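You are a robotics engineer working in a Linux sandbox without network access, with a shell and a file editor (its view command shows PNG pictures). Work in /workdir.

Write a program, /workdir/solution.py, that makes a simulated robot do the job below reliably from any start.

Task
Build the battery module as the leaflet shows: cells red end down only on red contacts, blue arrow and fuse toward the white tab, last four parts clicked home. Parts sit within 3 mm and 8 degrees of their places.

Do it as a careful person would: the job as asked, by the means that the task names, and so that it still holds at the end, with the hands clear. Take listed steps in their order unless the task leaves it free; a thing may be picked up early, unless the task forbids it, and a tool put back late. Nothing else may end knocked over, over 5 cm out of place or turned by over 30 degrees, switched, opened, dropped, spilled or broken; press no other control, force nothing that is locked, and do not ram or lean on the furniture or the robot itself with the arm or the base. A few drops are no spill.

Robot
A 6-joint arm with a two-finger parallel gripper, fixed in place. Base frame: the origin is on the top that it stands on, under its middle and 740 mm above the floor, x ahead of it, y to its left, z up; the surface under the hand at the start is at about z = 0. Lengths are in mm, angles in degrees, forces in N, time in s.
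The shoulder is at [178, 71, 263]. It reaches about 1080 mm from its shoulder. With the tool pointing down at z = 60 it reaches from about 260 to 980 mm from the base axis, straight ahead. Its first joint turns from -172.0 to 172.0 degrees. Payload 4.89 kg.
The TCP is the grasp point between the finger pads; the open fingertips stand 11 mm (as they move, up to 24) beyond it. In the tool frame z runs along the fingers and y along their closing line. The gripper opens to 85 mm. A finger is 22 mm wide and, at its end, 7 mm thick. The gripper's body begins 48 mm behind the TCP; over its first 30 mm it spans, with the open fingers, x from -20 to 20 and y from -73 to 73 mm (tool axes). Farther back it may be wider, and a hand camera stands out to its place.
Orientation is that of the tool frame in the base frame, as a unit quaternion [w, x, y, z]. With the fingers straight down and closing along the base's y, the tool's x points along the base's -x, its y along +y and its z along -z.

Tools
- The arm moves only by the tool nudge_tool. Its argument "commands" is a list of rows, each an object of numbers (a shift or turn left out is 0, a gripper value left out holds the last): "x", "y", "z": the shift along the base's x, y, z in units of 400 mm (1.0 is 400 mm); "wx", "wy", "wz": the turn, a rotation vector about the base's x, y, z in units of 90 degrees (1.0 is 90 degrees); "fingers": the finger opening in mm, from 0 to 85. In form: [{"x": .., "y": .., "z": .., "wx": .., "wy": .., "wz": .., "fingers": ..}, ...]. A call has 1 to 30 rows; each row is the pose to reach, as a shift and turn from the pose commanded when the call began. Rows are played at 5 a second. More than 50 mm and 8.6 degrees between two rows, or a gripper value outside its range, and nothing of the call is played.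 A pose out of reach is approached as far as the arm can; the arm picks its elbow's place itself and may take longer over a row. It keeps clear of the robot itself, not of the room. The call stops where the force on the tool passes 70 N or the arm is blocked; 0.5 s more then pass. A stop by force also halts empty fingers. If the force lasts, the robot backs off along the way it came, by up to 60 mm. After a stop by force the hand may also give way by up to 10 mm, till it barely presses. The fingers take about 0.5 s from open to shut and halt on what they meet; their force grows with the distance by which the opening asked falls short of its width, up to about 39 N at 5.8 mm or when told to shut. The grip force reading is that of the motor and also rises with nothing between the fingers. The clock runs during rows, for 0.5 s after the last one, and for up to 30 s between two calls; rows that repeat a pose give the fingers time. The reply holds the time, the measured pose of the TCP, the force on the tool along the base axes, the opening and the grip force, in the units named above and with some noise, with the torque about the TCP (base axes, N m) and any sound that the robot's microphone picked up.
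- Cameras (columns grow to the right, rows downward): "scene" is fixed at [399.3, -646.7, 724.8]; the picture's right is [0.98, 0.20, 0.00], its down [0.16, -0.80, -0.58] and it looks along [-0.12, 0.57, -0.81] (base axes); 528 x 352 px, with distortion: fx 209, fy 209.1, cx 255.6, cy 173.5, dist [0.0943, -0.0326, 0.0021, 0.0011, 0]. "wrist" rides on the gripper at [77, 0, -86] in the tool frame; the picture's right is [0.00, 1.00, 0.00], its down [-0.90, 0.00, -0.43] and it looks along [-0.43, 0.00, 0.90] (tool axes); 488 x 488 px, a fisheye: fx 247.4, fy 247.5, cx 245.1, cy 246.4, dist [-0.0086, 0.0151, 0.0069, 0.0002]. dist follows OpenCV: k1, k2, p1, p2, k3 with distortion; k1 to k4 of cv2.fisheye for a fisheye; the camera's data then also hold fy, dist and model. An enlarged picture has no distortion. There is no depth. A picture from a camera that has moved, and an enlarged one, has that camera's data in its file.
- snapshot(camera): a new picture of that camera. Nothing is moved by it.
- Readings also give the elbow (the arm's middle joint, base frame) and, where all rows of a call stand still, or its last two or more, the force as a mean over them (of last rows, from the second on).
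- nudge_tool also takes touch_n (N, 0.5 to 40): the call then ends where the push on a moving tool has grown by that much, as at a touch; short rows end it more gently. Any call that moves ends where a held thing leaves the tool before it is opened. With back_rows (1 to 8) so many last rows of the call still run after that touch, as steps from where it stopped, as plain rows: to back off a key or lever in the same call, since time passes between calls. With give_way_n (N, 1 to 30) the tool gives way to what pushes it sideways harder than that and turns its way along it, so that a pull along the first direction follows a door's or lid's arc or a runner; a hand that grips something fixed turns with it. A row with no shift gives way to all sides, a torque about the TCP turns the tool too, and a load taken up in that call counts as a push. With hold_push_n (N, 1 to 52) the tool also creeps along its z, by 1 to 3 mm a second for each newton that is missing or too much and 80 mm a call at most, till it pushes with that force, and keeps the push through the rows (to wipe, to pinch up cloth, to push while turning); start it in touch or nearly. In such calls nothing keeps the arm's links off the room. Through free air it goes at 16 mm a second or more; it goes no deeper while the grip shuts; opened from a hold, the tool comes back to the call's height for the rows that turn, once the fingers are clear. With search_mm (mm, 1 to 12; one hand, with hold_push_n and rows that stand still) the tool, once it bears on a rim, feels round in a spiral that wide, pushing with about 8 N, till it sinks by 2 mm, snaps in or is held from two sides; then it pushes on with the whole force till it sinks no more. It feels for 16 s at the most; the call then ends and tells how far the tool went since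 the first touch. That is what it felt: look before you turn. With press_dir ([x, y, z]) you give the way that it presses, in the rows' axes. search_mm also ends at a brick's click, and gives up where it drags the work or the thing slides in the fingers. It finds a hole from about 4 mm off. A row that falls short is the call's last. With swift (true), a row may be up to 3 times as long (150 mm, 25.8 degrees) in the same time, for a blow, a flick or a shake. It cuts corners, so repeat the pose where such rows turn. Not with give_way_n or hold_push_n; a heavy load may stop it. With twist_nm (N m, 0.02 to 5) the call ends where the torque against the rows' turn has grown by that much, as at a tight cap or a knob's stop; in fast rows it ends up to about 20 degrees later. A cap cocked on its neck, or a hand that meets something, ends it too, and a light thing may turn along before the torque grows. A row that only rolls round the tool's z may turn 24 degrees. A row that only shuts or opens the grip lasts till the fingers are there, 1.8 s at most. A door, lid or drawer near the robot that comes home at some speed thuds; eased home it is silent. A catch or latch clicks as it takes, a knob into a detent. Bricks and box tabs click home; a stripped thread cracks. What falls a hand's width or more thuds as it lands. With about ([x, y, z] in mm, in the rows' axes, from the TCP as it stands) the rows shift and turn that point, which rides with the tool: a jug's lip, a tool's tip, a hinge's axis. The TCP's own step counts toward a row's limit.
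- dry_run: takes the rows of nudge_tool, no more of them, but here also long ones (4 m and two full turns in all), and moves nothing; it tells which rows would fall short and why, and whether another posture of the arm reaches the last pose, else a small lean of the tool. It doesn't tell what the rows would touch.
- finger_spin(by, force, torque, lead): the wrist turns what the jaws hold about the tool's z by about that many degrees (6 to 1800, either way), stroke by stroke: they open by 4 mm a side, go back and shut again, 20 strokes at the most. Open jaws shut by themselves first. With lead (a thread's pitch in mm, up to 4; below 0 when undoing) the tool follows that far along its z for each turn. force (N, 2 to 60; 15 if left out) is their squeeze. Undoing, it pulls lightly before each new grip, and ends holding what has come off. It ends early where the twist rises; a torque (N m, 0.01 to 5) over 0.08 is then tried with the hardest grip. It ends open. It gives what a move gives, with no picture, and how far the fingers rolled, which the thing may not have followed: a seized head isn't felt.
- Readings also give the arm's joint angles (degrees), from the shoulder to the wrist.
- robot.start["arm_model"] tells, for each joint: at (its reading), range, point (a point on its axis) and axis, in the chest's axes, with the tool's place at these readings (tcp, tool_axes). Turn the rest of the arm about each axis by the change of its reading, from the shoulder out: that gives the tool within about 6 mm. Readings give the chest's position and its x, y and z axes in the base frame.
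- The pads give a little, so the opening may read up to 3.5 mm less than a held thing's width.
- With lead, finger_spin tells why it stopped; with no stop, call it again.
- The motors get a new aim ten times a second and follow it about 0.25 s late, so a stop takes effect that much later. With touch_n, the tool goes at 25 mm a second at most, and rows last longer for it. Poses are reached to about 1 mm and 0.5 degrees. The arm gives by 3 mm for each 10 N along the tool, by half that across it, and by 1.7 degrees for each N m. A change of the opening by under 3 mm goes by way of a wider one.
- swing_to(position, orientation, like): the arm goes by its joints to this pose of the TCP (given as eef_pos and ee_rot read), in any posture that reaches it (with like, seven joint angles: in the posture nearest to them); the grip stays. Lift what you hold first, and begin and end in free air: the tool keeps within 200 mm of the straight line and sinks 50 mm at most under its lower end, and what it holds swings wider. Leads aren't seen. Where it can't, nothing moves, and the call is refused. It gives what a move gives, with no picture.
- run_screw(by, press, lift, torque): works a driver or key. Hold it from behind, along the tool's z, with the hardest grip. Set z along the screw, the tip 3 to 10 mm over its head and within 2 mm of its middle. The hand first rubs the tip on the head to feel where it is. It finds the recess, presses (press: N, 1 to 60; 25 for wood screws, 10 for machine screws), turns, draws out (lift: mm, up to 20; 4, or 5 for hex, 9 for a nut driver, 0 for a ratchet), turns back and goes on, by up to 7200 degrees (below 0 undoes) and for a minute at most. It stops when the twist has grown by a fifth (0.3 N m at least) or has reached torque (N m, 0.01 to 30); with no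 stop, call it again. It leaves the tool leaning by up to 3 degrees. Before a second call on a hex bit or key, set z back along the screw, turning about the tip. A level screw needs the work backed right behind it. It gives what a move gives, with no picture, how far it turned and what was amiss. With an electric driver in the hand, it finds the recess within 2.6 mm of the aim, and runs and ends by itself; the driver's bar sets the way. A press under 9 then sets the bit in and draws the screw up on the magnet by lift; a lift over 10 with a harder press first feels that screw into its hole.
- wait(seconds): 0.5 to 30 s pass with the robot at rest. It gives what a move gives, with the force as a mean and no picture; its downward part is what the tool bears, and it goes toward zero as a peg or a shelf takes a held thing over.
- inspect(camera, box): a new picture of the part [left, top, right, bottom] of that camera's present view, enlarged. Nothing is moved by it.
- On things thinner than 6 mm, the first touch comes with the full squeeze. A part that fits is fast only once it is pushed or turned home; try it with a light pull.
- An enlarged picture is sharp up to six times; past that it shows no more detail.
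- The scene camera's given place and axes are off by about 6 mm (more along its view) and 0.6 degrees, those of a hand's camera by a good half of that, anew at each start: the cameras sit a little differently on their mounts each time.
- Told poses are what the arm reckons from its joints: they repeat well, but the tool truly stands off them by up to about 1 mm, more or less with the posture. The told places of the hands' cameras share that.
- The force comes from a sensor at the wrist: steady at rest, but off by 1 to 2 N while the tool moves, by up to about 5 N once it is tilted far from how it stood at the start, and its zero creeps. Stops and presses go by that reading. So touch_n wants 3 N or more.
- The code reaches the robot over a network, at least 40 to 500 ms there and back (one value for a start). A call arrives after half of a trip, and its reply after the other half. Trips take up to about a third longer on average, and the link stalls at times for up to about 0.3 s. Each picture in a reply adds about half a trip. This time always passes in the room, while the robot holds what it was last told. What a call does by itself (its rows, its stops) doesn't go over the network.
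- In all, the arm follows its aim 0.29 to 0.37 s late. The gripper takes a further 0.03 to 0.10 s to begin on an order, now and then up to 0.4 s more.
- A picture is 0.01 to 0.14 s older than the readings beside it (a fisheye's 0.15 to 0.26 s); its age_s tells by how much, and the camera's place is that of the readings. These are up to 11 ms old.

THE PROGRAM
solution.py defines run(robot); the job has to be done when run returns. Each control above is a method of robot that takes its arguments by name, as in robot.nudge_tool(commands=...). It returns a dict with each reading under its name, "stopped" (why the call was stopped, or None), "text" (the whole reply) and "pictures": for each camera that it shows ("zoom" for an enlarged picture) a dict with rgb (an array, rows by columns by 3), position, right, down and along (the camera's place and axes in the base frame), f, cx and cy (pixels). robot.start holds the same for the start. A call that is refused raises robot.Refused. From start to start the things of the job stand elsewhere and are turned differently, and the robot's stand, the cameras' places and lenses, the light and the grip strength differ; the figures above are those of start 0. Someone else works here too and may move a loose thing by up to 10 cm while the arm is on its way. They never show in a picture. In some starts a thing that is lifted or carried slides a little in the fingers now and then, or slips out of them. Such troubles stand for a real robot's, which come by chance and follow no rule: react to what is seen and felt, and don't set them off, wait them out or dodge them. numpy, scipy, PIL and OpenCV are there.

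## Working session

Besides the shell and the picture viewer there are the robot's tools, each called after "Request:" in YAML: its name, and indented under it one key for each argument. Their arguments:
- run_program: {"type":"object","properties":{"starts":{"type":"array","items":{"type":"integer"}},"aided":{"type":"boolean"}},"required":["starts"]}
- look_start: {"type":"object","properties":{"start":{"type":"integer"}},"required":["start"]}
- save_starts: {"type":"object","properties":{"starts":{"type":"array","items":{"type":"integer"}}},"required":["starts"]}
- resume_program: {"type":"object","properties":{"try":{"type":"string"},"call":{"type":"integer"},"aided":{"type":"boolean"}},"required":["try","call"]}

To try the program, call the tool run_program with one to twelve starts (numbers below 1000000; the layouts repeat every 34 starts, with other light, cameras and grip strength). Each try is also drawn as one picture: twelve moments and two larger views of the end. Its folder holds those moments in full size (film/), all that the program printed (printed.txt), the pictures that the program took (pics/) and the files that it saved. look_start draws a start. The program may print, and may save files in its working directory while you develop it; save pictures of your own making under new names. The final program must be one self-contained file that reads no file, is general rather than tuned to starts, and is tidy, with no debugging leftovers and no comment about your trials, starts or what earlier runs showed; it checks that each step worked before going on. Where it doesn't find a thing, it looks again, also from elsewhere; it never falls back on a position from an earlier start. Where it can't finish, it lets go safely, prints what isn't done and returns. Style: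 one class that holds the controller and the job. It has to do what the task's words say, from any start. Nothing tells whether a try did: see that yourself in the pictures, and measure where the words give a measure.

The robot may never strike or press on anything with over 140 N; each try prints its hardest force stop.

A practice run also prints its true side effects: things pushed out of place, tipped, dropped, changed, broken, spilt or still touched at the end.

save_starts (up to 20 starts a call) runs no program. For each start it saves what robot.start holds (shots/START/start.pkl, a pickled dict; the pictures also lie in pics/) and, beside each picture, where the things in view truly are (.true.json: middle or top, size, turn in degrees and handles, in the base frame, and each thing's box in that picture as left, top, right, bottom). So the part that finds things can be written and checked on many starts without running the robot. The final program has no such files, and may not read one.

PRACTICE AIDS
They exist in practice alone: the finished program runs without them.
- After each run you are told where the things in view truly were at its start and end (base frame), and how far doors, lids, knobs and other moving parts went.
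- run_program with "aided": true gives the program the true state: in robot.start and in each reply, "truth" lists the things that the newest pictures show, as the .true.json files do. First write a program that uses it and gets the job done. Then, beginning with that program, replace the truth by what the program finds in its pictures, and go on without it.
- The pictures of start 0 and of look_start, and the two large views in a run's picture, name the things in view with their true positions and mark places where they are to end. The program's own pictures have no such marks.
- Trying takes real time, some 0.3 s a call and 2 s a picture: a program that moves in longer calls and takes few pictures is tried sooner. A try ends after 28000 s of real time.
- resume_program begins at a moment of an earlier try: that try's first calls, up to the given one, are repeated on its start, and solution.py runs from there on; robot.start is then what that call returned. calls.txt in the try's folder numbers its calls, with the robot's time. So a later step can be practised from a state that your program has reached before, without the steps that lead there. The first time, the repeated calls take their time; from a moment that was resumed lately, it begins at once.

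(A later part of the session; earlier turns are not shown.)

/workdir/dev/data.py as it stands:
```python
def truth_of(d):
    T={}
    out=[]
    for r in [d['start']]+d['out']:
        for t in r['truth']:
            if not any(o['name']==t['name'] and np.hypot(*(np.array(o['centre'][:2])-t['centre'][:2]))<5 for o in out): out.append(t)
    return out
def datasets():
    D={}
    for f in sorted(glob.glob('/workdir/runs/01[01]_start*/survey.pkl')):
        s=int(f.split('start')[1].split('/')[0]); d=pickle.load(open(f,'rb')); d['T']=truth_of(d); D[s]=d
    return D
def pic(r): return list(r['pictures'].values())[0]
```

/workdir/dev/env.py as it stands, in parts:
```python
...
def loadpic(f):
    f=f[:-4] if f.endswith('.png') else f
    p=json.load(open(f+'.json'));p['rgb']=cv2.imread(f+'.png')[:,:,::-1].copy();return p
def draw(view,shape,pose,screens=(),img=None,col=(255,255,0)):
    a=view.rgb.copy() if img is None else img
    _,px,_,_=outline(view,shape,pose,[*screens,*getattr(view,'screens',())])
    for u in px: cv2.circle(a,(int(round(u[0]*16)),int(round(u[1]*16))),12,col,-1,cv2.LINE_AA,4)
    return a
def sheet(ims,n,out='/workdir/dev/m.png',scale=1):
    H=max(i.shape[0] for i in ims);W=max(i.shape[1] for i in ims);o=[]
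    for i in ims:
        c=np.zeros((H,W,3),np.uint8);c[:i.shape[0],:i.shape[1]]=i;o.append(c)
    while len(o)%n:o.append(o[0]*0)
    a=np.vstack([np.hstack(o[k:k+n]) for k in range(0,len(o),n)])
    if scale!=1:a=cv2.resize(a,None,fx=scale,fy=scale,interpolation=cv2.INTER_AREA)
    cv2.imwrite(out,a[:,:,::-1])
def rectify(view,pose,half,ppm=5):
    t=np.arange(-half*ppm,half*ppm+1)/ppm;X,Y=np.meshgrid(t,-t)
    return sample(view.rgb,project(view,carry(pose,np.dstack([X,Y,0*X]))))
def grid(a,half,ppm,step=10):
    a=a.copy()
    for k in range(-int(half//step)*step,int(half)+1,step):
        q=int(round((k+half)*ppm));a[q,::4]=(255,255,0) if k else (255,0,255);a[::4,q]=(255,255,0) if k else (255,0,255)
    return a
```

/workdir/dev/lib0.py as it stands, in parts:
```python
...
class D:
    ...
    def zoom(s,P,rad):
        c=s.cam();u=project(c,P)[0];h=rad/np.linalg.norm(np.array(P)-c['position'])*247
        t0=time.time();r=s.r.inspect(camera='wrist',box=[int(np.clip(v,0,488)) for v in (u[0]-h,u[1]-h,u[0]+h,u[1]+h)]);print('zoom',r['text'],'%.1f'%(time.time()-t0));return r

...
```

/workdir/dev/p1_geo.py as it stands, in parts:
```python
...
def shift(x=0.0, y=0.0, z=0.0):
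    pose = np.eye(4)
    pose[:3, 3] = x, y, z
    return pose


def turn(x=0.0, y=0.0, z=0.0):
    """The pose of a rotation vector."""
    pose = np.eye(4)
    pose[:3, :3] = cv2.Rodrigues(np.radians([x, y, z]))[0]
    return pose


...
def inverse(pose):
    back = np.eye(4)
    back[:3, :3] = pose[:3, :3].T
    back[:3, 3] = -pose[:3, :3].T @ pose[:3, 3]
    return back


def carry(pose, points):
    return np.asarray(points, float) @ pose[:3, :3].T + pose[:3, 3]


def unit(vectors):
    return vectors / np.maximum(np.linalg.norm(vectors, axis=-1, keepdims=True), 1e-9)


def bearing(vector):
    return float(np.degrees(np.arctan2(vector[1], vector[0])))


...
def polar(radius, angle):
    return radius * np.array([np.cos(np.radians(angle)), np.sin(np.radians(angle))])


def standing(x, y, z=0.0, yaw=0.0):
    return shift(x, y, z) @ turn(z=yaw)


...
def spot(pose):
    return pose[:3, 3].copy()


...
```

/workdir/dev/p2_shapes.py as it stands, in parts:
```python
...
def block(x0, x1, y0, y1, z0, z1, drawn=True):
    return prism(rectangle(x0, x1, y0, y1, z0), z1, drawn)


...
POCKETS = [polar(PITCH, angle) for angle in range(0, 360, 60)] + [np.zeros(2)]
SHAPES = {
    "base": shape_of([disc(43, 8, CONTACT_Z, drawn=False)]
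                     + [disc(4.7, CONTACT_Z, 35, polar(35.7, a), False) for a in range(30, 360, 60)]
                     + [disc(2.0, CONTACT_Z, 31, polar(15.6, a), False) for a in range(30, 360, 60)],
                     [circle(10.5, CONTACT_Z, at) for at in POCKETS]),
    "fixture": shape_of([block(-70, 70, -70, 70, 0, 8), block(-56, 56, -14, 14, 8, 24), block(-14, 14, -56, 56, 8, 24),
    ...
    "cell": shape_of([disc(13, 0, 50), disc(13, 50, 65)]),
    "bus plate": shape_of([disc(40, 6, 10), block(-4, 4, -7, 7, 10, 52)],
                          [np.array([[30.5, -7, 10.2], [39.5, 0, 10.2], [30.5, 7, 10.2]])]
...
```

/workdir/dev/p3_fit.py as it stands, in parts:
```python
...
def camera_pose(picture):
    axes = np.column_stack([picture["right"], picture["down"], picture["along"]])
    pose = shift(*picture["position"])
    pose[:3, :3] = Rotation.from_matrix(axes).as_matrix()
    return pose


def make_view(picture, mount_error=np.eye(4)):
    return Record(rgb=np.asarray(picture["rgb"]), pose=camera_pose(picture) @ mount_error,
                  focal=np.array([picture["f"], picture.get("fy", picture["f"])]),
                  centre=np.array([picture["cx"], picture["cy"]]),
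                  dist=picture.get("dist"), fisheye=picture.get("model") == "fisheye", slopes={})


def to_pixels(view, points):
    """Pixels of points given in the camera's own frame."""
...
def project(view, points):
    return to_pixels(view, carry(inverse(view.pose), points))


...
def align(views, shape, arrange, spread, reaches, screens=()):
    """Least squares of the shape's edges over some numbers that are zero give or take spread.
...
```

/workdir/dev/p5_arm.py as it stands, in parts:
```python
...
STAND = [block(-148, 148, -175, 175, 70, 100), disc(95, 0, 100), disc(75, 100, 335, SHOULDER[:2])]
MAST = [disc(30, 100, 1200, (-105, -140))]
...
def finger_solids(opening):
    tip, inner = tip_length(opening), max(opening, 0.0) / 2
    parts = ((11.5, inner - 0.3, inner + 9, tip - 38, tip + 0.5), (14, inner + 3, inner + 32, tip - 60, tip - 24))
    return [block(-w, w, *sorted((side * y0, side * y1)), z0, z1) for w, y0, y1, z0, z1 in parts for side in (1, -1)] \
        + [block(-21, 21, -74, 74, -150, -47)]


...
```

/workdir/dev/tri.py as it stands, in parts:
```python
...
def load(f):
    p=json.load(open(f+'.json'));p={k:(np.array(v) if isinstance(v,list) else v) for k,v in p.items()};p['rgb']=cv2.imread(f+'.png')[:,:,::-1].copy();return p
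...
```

View /workdir/dev/m.png

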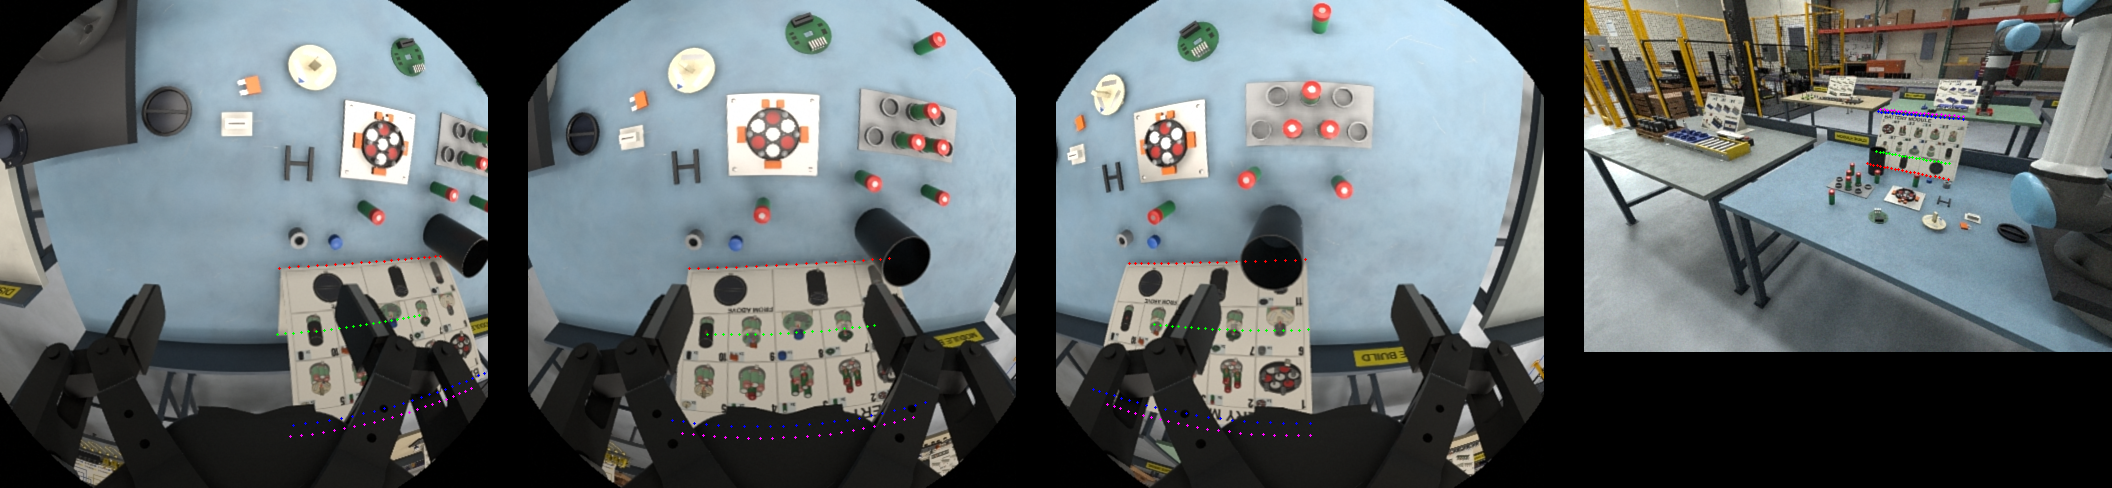

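```bash
cd /workdir; cat > dev/p4_survey.py <<'E'


# ---------------------------------------------------------------- finding things by their colours

TABLE_RGB = np.array([140.0, 175.0, 200.0], np.float32)
GRID = 3.0


def ramp(value, zero, one):
    return np.clip((value - zero) / (one - zero), 0.0, 1.0)


def table_colour(view):
    pixels = view.rgb.reshape(-1, 3).astype(np.float32)
    r, g, b = pixels.T
    bluish = (b > 1.15 * r) & (g > 1.05 * r) & (b < 1.9 * r) & (g > 60)
    return np.median(pixels[bluish], axis=0) if bluish.mean() > 0.01 else TABLE_RGB


def colour_classes(view):
    """How well each pixel suits each named colour (0 to 1), judged against the table's blue."""
    rgb = cv2.GaussianBlur(view.rgb.astype(np.float32), (0, 0), 0.7) / table_colour(view) * TABLE_RGB + 1.0
    share = rgb / TABLE_RGB
    plain = ((np.ptp(share, axis=2) < 0.12) & (np.abs(share[..., 1] - 1) < 0.35)).astype(np.float32)
    light = (cv2.blur(share[..., 1] * plain, (91, 91)) + 0.02) / (cv2.blur(plain, (91, 91)) + 0.02)
    r, g, b = np.moveaxis(rgb / light[..., None], 2, 0)
    warm, yellow = (r - g) / (r + 20), (g - b) / (r + 20)
    classes = {
        "table": ramp(r / b, 0.84, 0.77) * ramp(r / b, 0.48, 0.58) * ramp(g / b, 1.02, 0.95) * ramp(g, 70, 105),
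        "red": ramp(warm, 0.08, 0.25) * ramp(yellow, 0.2, 0.1),
        "orange": ramp(warm, 0.08, 0.22) * ramp(yellow, 0.06, 0.16),
        "green": ramp((g - r) / (g + 10), 0.14, 0.26) * ramp((g - b) / (g + 10), -0.02, 0.08),
        "blue": ramp((b - g) / (b + 20), 0.18, 0.3) * ramp(b, 70, 110),
        "pale": ramp(r / b, 0.78, 0.9) * ramp(r / g, 1.25, 1.12) * ramp(g, 120, 160),
        "white": ramp(r / b, 0.78, 0.88) * ramp(r / g, 1.25, 1.12) * ramp(g, 175, 200),
        "dark": ramp(np.maximum(np.maximum(r, g), b), 150, 105) * ramp(g / b, 1.3, 1.1),
        "black": ramp(np.maximum(np.maximum(r, g), b), 62, 38)}
    classes["cell"] = np.maximum(classes["red"], classes["green"])
    classes["light"] = 1 - classes["dark"]
    classes["open"] = np.maximum(classes["table"], 0.6 * classes["pale"])
    classes["bare"] = 1 - classes["green"]
    return {name: values.astype(np.float32) for name, values in classes.items()}


def silhouette(view, pose, solids, grow=2):
    """The pixels that the solids cover."""
    mask = np.zeros(view.rgb.shape[:2], np.uint8)
    for solid in solids:
        rims = np.stack([solid.lower, solid.upper])
        if not solid.round:
            rims = np.concatenate([rims + share * (np.roll(rims, 1, axis=1) - rims) for share in np.arange(8) / 8], axis=1)
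        levels = np.linspace(rims[0], rims[1], 2 + int(solid.half[2] / 25))
        local = carry(inverse(view.pose) @ pose, levels)
        for slab in np.concatenate([local[:-1], local[1:]], axis=1):
            slab = slab[unit(slab)[:, 2] > (-0.2 if view.fisheye else 0.2)]
            if len(slab) > 2:
                cv2.fillConvexPoly(mask, cv2.convexHull(np.round(to_pixels(view, slab)).astype(np.int32)), 1)
    return cv2.dilate(mask, np.ones((2 * grow + 1,) * 2, np.uint8)) > 0


def make_chart(views, frame, half):
    """A level grid round the frame's origin, on which the views' colours are laid at any height."""
    xs, ys = (np.arange(-(size // GRID), size // GRID + 1) * GRID for size in half)
    x, y = np.meshgrid(xs, ys, indexing="ij")
    layers = []
    for view in views:
        rows, columns = np.indices(view.rgb.shape[:2])
        clear = np.hypot(columns - view.centre[0], rows - view.centre[1]) < (1.08 if view.fisheye else 9) * view.focal[0]
        layers.append(Record(view=view, classes=colour_classes(view), clear=clear.astype(np.float32), pixels={}))
        for pose, solids in getattr(view, "screens", ()):
            layers[-1].clear[silhouette(view, pose, solids, 3)] = 0
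    return Record(layers=layers, frame=frame, points=carry(frame, np.dstack([x, y, 0 * x])), maps={})


def hide(chart, pose, solids):
    """Leaves out what the solids cover in the chart's pictures."""
    for layer in chart.layers:
        layer.clear[silhouette(layer.view, pose, solids)] = 0
    chart.maps.clear()


def chart_map(chart, colour, z):
    """The colour's mean over the views at that height, and how well each place is seen."""
    if (colour, z) not in chart.maps:
        total = weights = 0.0
        for layer in chart.layers:
            if z not in layer.pixels:
                points = chart.points + [0, 0, z]
                steep = -unit(points - spot(layer.view.pose))[..., 2]
                layer.pixels[z] = project(layer.view, points).astype(np.float32), np.maximum(steep, 0) ** 4
            pixels, steep = layer.pixels[z]
            weight = steep * cv2.remap(layer.clear, pixels, None, cv2.INTER_LINEAR)
            total = total + weight * cv2.remap(layer.classes[colour], pixels, None, cv2.INTER_LINEAR)
            weights = weights + weight
        seen = ramp(weights, 0.0, 0.04)
        chart.maps[colour, z] = np.dstack([seen * total / (weights + 1e-6), seen]).astype(np.float32)
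    return chart.maps[colour, z]


def patch(x0, x1, y0, y1):
    return np.array([(x, y) for x in np.arange(x0, x1 + 0.1, 1.5) for y in np.arange(y0, y1 + 0.1, 1.5)])


def ring(inner, outer, at=(0, 0)):
    points = patch(-outer, outer, -outer, outer)
    radius = np.linalg.norm(points, axis=1)
    return points[(radius >= inner) & (radius <= outer)] + at


def matches(chart, pattern, count, least=0.2):
    """The best places of a pattern of colours on the chart, as (score, pose), best first."""
    best, yaws = np.zeros(chart.points.shape[:2]), np.zeros(chart.points.shape[:2])
    for yaw in pattern.yaws:
        score = 1.0
        for colour, z, points, enough in pattern.patches:
            cells = np.round(points @ turn(z=yaw)[:2, :2].T / GRID).astype(int)
            reach = np.abs(cells).max()
            kernel = np.zeros((2 * reach + 1,) * 2, np.float32)
            np.add.at(kernel, tuple((cells + reach).T), 1.0 / len(cells))
            mean = cv2.filter2D(chart_map(chart, colour, z), -1, kernel, borderType=cv2.BORDER_CONSTANT)
            value = mean[..., 0] / np.maximum(mean[..., 1], 0.4)
            score = score * (np.minimum(value / enough, 1.0) * 0.9 + 0.1 * value)
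        yaws[score > best] = yaw
        best = np.maximum(best, score)
    found = []
    while len(found) < count and best.max() > least:
        at = np.unravel_index(best.argmax(), best.shape)
        found.append((float(best[at]), standing(*chart.points[at][:2], 0, bearing(chart.frame[:3, 0]) + yaws[at])))
        best[np.linalg.norm(chart.points - chart.points[at], axis=-1) < pattern.spacing] = 0
    return found


def pattern_of(spacing, *patches, yaws=(0,)):
    """patches are (colour, height, points, the share of them that is enough)."""
    return Record(spacing=spacing, patches=patches, yaws=yaws)


PATTERNS = {
    "base": pattern_of(80, ("red", 16, np.vstack([ring(0, 8, at) for at in POCKETS[:6:2]]), 0.9),
                       ("orange", 16, np.vstack([ring(0, 5, polar(52, a)) for a in (90, 180, 270)]), 0.8),
                       ("white", 9, np.vstack([ring(0, 14, polar(72, a)) for a in (45, 135, 225, 315)]), 0.8),
                       yaws=range(0, 360, 10)),
    "leaflet": pattern_of(200, ("pale", 0, patch(-16, -4, -204, 204), 0.95), ("table", 0, patch(4, 16, -204, 204), 0.95),
                          ("pale", 0, np.vstack([patch(-24, -4, *ends) for ends in ((-206, -186), (186, 206))]), 0.9),
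                          ("table", 0, np.vstack([patch(-16, 0, *ends) for ends in ((-240, -220), (220, 240))]), 0.9),
                          yaws=range(-24, 25, 2)),
    "case": pattern_of(80, ("black", 130, ring(0, 36), 0.8), ("dark", 68, ring(0, 40), 0.95), ("dark", 9, ring(0, 40), 0.95),
                       ("light", 130, ring(50, 58), 0.6), ("open", 0, ring(50, 70), 0.3)),
    "lid": pattern_of(80, ("dark", 9, ring(0, 39), 0.95), ("open", 9, ring(49, 58), 0.8)),
    "bus plate": pattern_of(70, ("white", 9, ring(14, 37), 0.85), ("table", 9, ring(46, 54), 0.8)),
    "board": pattern_of(70, ("green", 9, ring(0, 36), 0.6), ("green", 9, ring(28, 36), 0.7), ("bare", 9, ring(46, 54), 0.9)),
    "cell": pattern_of(24, ("red", 68, ring(6, 11), 0.8), ("cell", 45, ring(6, 10), 0.8), ("cell", 16, ring(6, 10), 0.6)),
    "turned cell": pattern_of(24, ("green", 68, ring(6, 11), 0.8), ("green", 45, ring(6, 10), 0.8),
                              ("cell", 9, ring(6, 10), 0.6), ("bare", 68, ring(18, 22), 0.7)),
    "lying cell": pattern_of(24, ("green", 16, patch(-29, 13, -9, 9), 0.85), ("red", 16, patch(21, 30, -9, 9), 0.7),
                             ("bare", 16, np.vstack([patch(-29, 13, *ends) for ends in ((-22, -17), (17, 22))]), 0.9),
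                             yaws=range(0, 360, 10)),
    "sleeve": pattern_of(30, ("dark", 24, ring(0, 5), 0.6), ("light", 24, ring(12, 15), 0.8), ("open", 9, ring(24, 32), 0.85)),
    "cap": pattern_of(24, ("blue", 16, ring(0, 10), 0.8), ("open", 9, ring(22, 30), 0.6)),
    "fuse": pattern_of(24, ("orange", 9, ring(0, 10), 0.8)),
}
LEAFLET = [block(-195, -z / 2, -212, 212, z, z + 45) for z in range(0, 270, 45)]
E
cat > dev/t_det.py <<'E'
exec(open('/workdir/dev/env.py').read()); exec(open('/workdir/dev/data.py').read()); exec(open('/workdir/dev/p4_survey.py').read())
D=datasets()
MOUNT=None
def hand_screen(v,d):
    st=d['start'];w,x,y,z=st['ee_rot'];T=shift(*st['eef_pos']);T[:3,:3]=Rotation.from_quat([x,y,z,w]).as_matrix()
    M=inverse(T)@camera_pose(st['pictures']['wrist'])
    return (v.pose@inverse(M),finger_solids(85))
def calibrate(d):
    b=d['base'];B=standing(*b['centre'][:2],0,b['yaw']-90)@shift(-3.5)
    views=[make_view(pic(r)) for r in d['out'][-4:]]
    def arrange(n):
        E=shift(*n[:3])@turn(*n[3:6])
        return B@standing(n[6],n[7],0,n[8]),[v.pose@E for v in views]
    n,s=align(views,SHAPES['base'],arrange,[4,4,4,.6,.6,.6,9,9,5],(5,4,3,2,1.2,.8,.8))
    return shift(*n[:3])@turn(*n[3:6]),arrange(n)[0],s,n
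NAMES={'bus plate':'bus plate','spacer sleeve':'sleeve','guard board':'board','retainer cap':'cap','orange fuse':'fuse','module case':'case','module lid':'lid'}
def true_list(T):
    L={}
    for t in T:
        n=t['name'];c=np.array(t['centre'])
        if n=='green battery cell': L.setdefault('cell' if c[2]>25 else 'lying cell',[]).append(c[:2])
        elif n=='module leaflet': L['leaflet']=[c[:2]+polar(96,t['yaw']-90)]
        elif n in NAMES: L[NAMES[n]]=[c[:2]]
    return L
if __name__=='__main__':
  for s,d in D.items():
    E,B,sup,n=calibrate(d)
    views=[make_view(pic(r),E) for r in d['out'][1:4]]
    for v,r in zip(views,d['out'][1:4]): v.screens=[hand_screen(make_view(pic(r)),d)]
    t0=time.time()
    ch=make_chart(views,B,(400,620))
    L=true_list(d['T'])
    hide(ch,np.eye(4),STAND+MAST)
    line=f'{s} cal {sup:.2f} {n[6:].round(1)}'
    for k in ['base','case','leaflet','lid','bus plate','board','cell','turned cell','lying cell','sleeve','cap','fuse']:
        f=matches(ch,PATTERNS[k],9 if 'cell' in k else 3,0.1)
        tr=L.get(k,[]) if k!='base' else [spot(B)[:2]]
        good=[];bad=[]
        for sc,p in f:
            e=min([np.linalg.norm(p[:2,3]-c) for c in tr],default=99)
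            (good if e<14 else bad).append((sc,e))
        line+=f" | {k} {len(good)}/{len(tr)} "+(f"{min(g[0] for g in good):.2f} e{max(g[1] for g in good):.0f}" if good else '')+(f" X{bad[0][0]:.2f}" if bad else '')
        if k=='case' and f: hide(ch,f[0][1],SHAPES['case'].solids)
        if k=='leaflet' and f: hide(ch,f[0][1],LEAFLET)
        if k=='base': hide(ch,B,SHAPES['fixture'].solids[1:])
    print(line,f'{time.time()-t0:.1f}s')
E
python3 dev/t_det.py
```

```text
35 cal 0.97 [ 1.3 -0.5  0. ] | base 1/1 0.98 e3 | case 1/1 0.94 e3 X0.13 | leaflet 1/1 0.99 e4 X0.38 | lid 1/1 1.00 e2 X0.75 | bus plate 1/1 0.99 e2 X0.98 | board 1/1 0.86 e1 X0.25 | cell 6/6 0.96 e3 X0.28 | turned cell 0/0  X0.64 | lying cell 1/1 0.98 e7 X0.51 | sleeve 1/1 1.00 e2 X0.95 | cap 1/1 1.00 e1 | fuse 1/1 1.00 e7 X0.15 8.3s
48 cal 0.98 [ 0.7 -0.7 -0.1] | base 1/1 0.94 e3 | case 1/1 0.94 e1 | leaflet 1/1 0.99 e2 X0.55 | lid 1/1 1.00 e3 X0.98 | bus plate 1/1 0.99 e6 X0.98 | board 1/1 0.84 e3 | cell 7/7 0.94 e7 X0.13 | turned cell 0/0  X0.74 | lying cell 0/0  X0.61 | sleeve 1/1 1.00 e4 X0.90 | cap 1/1 1.00 e5 X0.26 | fuse 1/1 0.99 e9 7.4s
37 cal 0.98 [-0.6  1.   0.3] | base 1/1 0.99 e3 | case 1/1 0.93 e3 | leaflet 1/1 0.98 e5 X0.61 | lid 1/1 1.00 e1 X0.89 | bus plate 1/1 0.99 e3 X0.98 | board 1/1 0.95 e7 X0.20 | cell 6/6 0.97 e6 X0.37 | turned cell 0/0  X0.92 | lying cell 1/1 0.99 e2 X0.70 | sleeve 1/1 1.00 e2 X0.90 | cap 1/1 1.00 e4 X0.15 | fuse 1/1 1.00 e7 7.4s
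39 cal 0.99 [-1.3  0.8 -0. ] | base 1/1 0.99 e3 | case 1/1 0.95 e1 | leaflet 0/0  X0.99 | lid 1/1 1.00 e2 X0.88 | bus plate 1/1 0.99 e1 X0.98 | board 1/1 0.82 e6 X0.26 | cell 5/5 0.96 e3 X0.51 | turned cell 0/0  X0.93 | lying cell 2/2 0.98 e4 X0.66 | sleeve 1/1 1.00 e2 X0.83 | cap 1/1 1.00 e1 X0.22 | fuse 1/1 1.00 e7 X0.12 6.5s
40 cal 0.98 [-0.4  0.4  0.2] | base 1/1 0.98 e3 | case 1/1 0.94 e1 X0.17 | leaflet 1/1 0.99 e5 X0.34 | lid 1/1 1.00 e3 X0.90 | bus plate 1/1 0.99 e2 X0.98 | board 1/1 0.88 e5 | cell 7/7 0.95 e5 | turned cell 0/0  X0.81 | lying cell 0/0  X0.39 | sleeve 1/1 1.00 e1 X0.91 | cap 1/1 1.00 e1 X0.22 | fuse 1/1 1.00 e6 7.2s
45 cal 0.98 [-1.  -0.7 -0.4] | base 1/1 0.98 e0 | case 1/1 0.94 e3 X0.28 | leaflet 1/1 0.90 e2 X0.50 | lid 1/1 0.98 e2 X0.84 | bus plate 1/1 0.99 e4 X0.98 | board 1/1 0.94 e5 | cell 7/7 0.94 e4 | turned cell 0/0  X0.67 | lying cell 0/0  X0.56 | sleeve 1/1 1.00 e2 X0.94 | cap 1/1 1.00 e2 X0.18 | fuse 1/1 1.00 e8 6.8s
50 cal 0.37 [ 1.2 -0.1 -0.3] | base 1/1 0.98 e3 | case 1/1 0.94 e5 | leaflet 1/1 0.99 e8 X0.42 | lid 1/1 1.00 e3 X0.97 | bus plate 1/1 1.00 e1 X0.98 | board 1/1 0.74 e4 | cell 7/7 0.96 e5 X0.14 | turned cell 0/0  X0.80 | lying cell 0/0  X0.64 | sleeve 1/1 0.99 e4 X0.95 | cap 1/1 1.00 e2 X0.13 | fuse 1/1 1.00 e7 7.2s
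51 cal 0.88 [0.9 1.5 0. ] | base 1/1 0.98 e3 | case 1/1 0.95 e2 X0.17 | leaflet 0/0  X0.99 | lid 1/1 1.00 e2 X0.93 | bus plate 1/1 0.99 e5 X0.98 | board 1/1 0.88 e3 | cell 7/7 0.96 e10 X0.12 | turned cell 0/0  X0.64 | lying cell 0/0  X0.63 | sleeve 1/1 1.00 e1 X0.92 | cap 1/1 1.00 e3 X0.17 | fuse 1/1 1.00 e7 7.6s
55 cal 0.98 [-1.6 -0.   0.4] | base 1/1 0.99 e3 | case 1/1 0.94 e3 | leaflet 1/1 0.99 e5 X0.31 | lid 1/1 1.00 e2 X0.87 | bus plate 1/1 0.99 e1 X0.98 | board 1/1 0.87 e4 X0.27 | cell 6/6 0.97 e5 X0.19 | turned cell 0/0  X0.63 | lying cell 1/1 0.99 e7 X0.66 | sleeve 1/1 1.00 e4 X0.91 | cap 1/1 1.00 e2 X0.18 | fuse 1/1 1.00 e8 X0.18 7.5s
56 cal 0.98 [-0.9 -0.6  0.3] | base 1/1 0.99 e3 | case 1/1 0.94 e3 | leaflet 0/0  X0.99 | lid 1/1 1.00 e3 X0.48 | bus plate 1/1 1.00 e1 X0.98 | board 1/1 0.86 e6 X0.25 | cell 6/6 0.97 e3 X0.39 | turned cell 0/0  X0.82 | lying cell 1/1 0.97 e3 X0.44 | sleeve 1/1 1.00 e1 X0.96 | cap 1/1 1.00 e2 | fuse 1/1 1.00 e6 X0.14 7.2s
58 cal 0.98 [-1.  -0.8  0.5] | base 1/1 0.99 e4 | case 1/1 0.93 e3 X0.21 | leaflet 0/0  X0.99 | lid 1/1 1.00 e3 X0.87 | bus plate 1/1 1.00 e2 X0.98 | board 1/1 0.92 e6 X0.13 | cell 7/7 0.96 e7 X0.18 | turned cell 0/0  X0.89 | lying cell 0/0  X0.69 | sleeve 1/1 1.00 e4 X0.88 | cap 1/1 1.00 e2 X0.20 | fuse 1/1 1.00 e7 X0.19 6.6s
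61 cal 0.98 [-2.2  1.2 -0. ] | base 1/1 0.98 e4 | case 1/1 0.94 e3 | leaflet 0/0  X0.99 | lid 1/1 1.00 e3 X0.95 | bus plate 1/1 1.00 e4 X0.98 | board 1/1 0.95 e8 X0.39 | cell 4/6 0.95 e5 X0.26 | turned cell 0/0  X0.95 | lying cell 1/1 0.99 e3 X0.51 | sleeve 1/1 1.00 e4 X0.95 | cap 1/1 0.99 e1 X0.19 | fuse 1/1 0.99 e9 5.5s
64 cal 0.97 [-1.4  0.7 -0.2] | base 1/1 0.99 e0 | case 1/1 0.94 e8 | leaflet 1/1 0.99 e1 X0.43 | lid 1/1 0.92 e3 X0.96 | bus plate 1/1 1.00 e2 X0.98 | board 1/1 0.88 e5 X0.26 | cell 6/6 0.96 e4 X0.27 | turned cell 0/0  X0.54 | lying cell 1/1 0.99 e3 X0.53 | sleeve 1/1 1.00 e4 X0.98 | cap 1/1 1.00 e1 X0.29 | fuse 1/1 1.00 e4 X0.13 6.8s
66 cal 0.98 [-0.5 -0.8 -0.3] | base 1/1 0.99 e0 | case 1/1 0.94 e1 X0.12 | leaflet 0/0  X0.99 | lid 1/1 1.00 e3 X0.86 | bus plate 1/1 0.99 e3 X0.98 | board 1/1 0.83 e5 | cell 7/7 0.97 e3 | turned cell 0/0  X0.53 | lying cell 0/0  X0.64 | sleeve 1/1 1.00 e1 X0.90 | cap 1/1 1.00 e1 X0.21 | fuse 1/1 1.00 e8 5.4s
```

```bash
cd /workdir; python3 - <<'E'
__name__='x'
exec(open('/workdir/dev/t_det.py').read())
ims=[]
for s in (50,51):
    d=D[s];E,B,sup,n=calibrate(d);print(n)
    for r in d['out'][-4:]:
        v=make_view(pic(r),E);ims.append(draw(v,SHAPES['base'],B))
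sheet(ims,4)
E
```

```text
[ 0.66 -1.23 -0.07 -0.47 -0.73 -0.39  1.18 -0.14 -0.27]
[ 0.03  2.69 -7.82 -0.41  0.27  0.02  0.91  1.54  0.04]
```

View /workdir/dev/m.png

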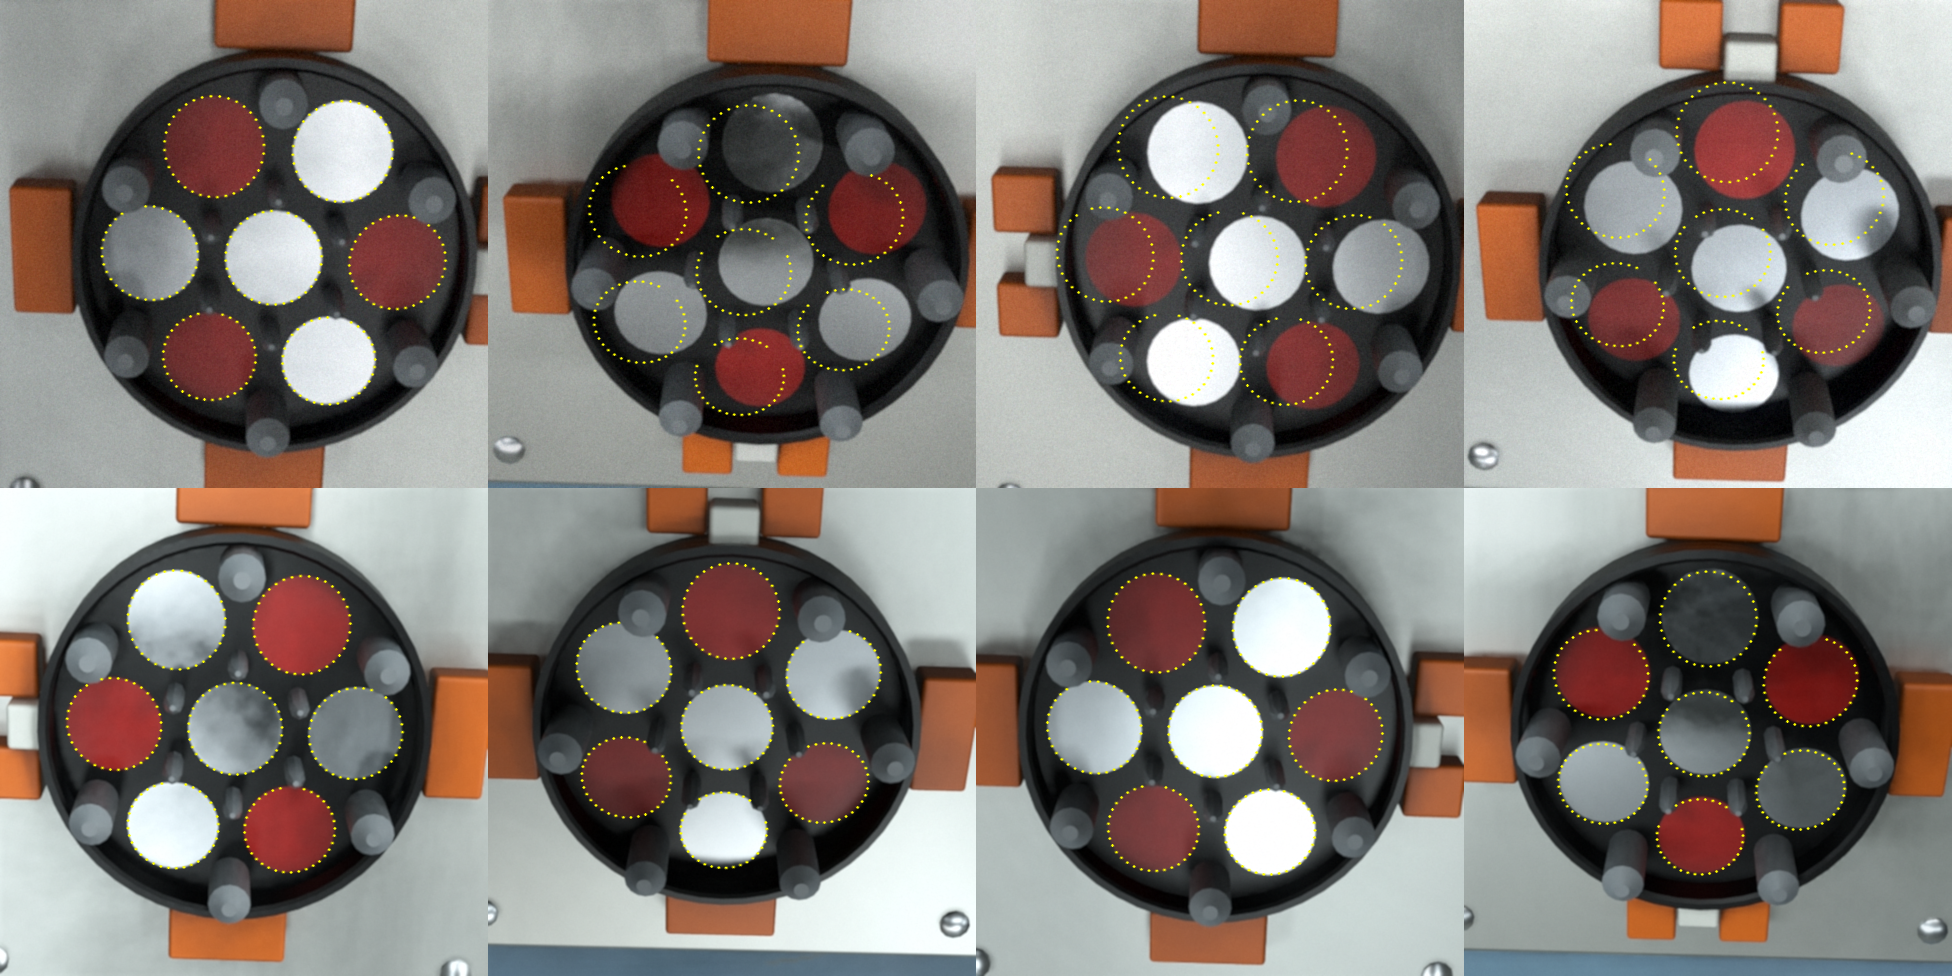

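```bash
cd /workdir; python3 - <<'E'
exec(open('/workdir/dev/env.py').read())
E=np.load('dev/E0.npy')
if E.shape!=(4,4): E=shift(*E[:3])@turn(*E[3:6])
T=json.load(open(glob.glob('shots/0/pics/*wrist.true.json')[0]));T=T if isinstance(T,list) else T.get('things',T)
T+=json.load(open(glob.glob('shots/0/pics/*scene.true.json')[0])) if isinstance(T,list) else []
P={t['name']:t for t in T if t['name'] in('fuse block','board rest','cell rack')};print(P)
fs=sorted(glob.glob('runs/00[567]_start0/pics/*zoom.png'))
ims=[]
for name,c in (('fuse block',(195,-245)),('board rest',(300,-310)),('cell rack',(680,-115))):
    c=P[name]['centre'] if name in P else (*c,9)
    best=[]
    for f in fs:
        v=make_view(loadpic(f),E);u=project(v,np.array([c],float))[0]
        if 60<u[0]<428 and 60<u[1]<428: best.append((v.focal[0]/np.linalg.norm(spot(v.pose)-c),f))
    print(name,sorted(best)[-3:])
    for _,f in sorted(best)[-2:]: ims.append(loadpic(f)['rgb'])
sheet(ims,4,scale=0.8)
E
```

```text
Traceback (most recent call last):
  File "<stdin>", line 6, in <module>
TypeError: string indices must be integers, not 'str'
```

View /workdir/dev/m.png

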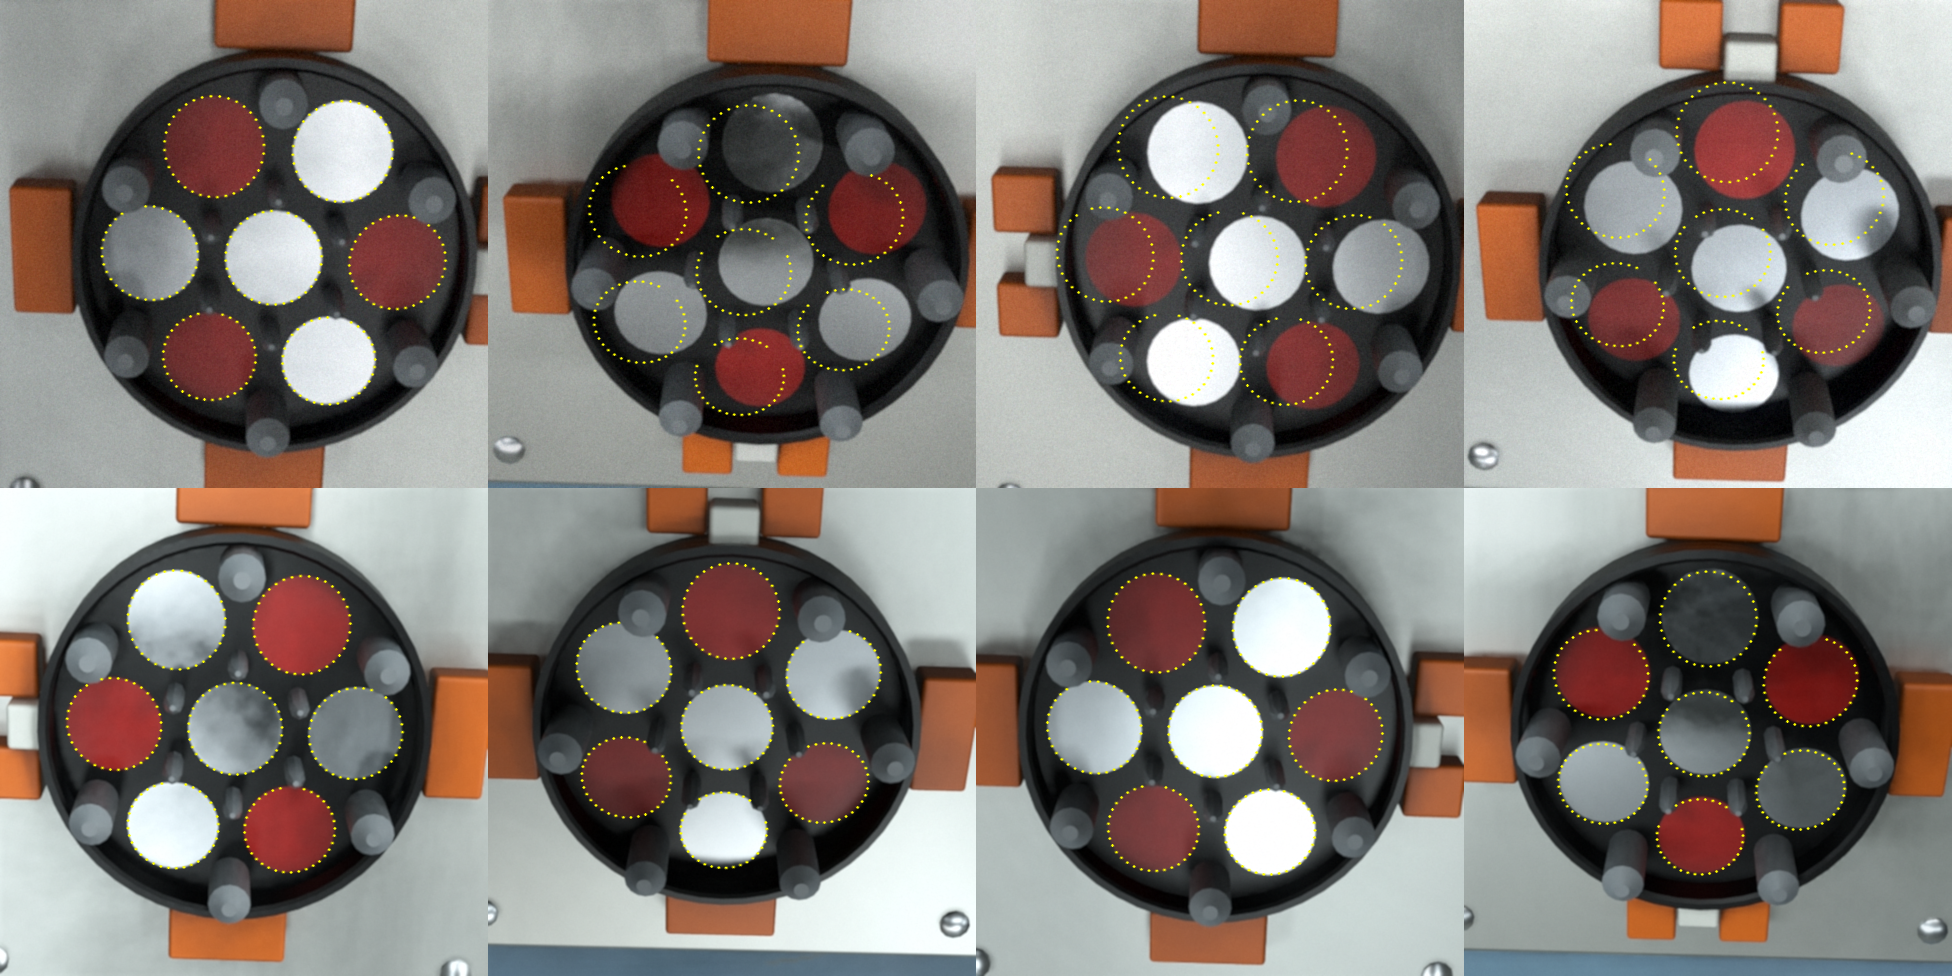

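```bash
cd /workdir; python3 - <<'E'
__name__='x'
exec(open('/workdir/dev/t_det.py').read())
ims=[]
for s in (45,61):
    d=D[s];E,B,sup,n=calibrate(d)
    for name,k,half,ppm,z in (('fuse block',1,50,3,4),('fuse block',2,50,3,4),('board rest',1,50,3,9),('cell rack',3,125,1.2,6)):
        t=[t for t in d['T'] if t['name']==name][0]
        v=make_view(pic(d['out'][k]),E)
        ims.append(grid(rectify(v,standing(*t['centre'][:2],z,t['yaw']),half,ppm),half,ppm,20))
sheet(ims,4)
E
```

```text
(no output)
```

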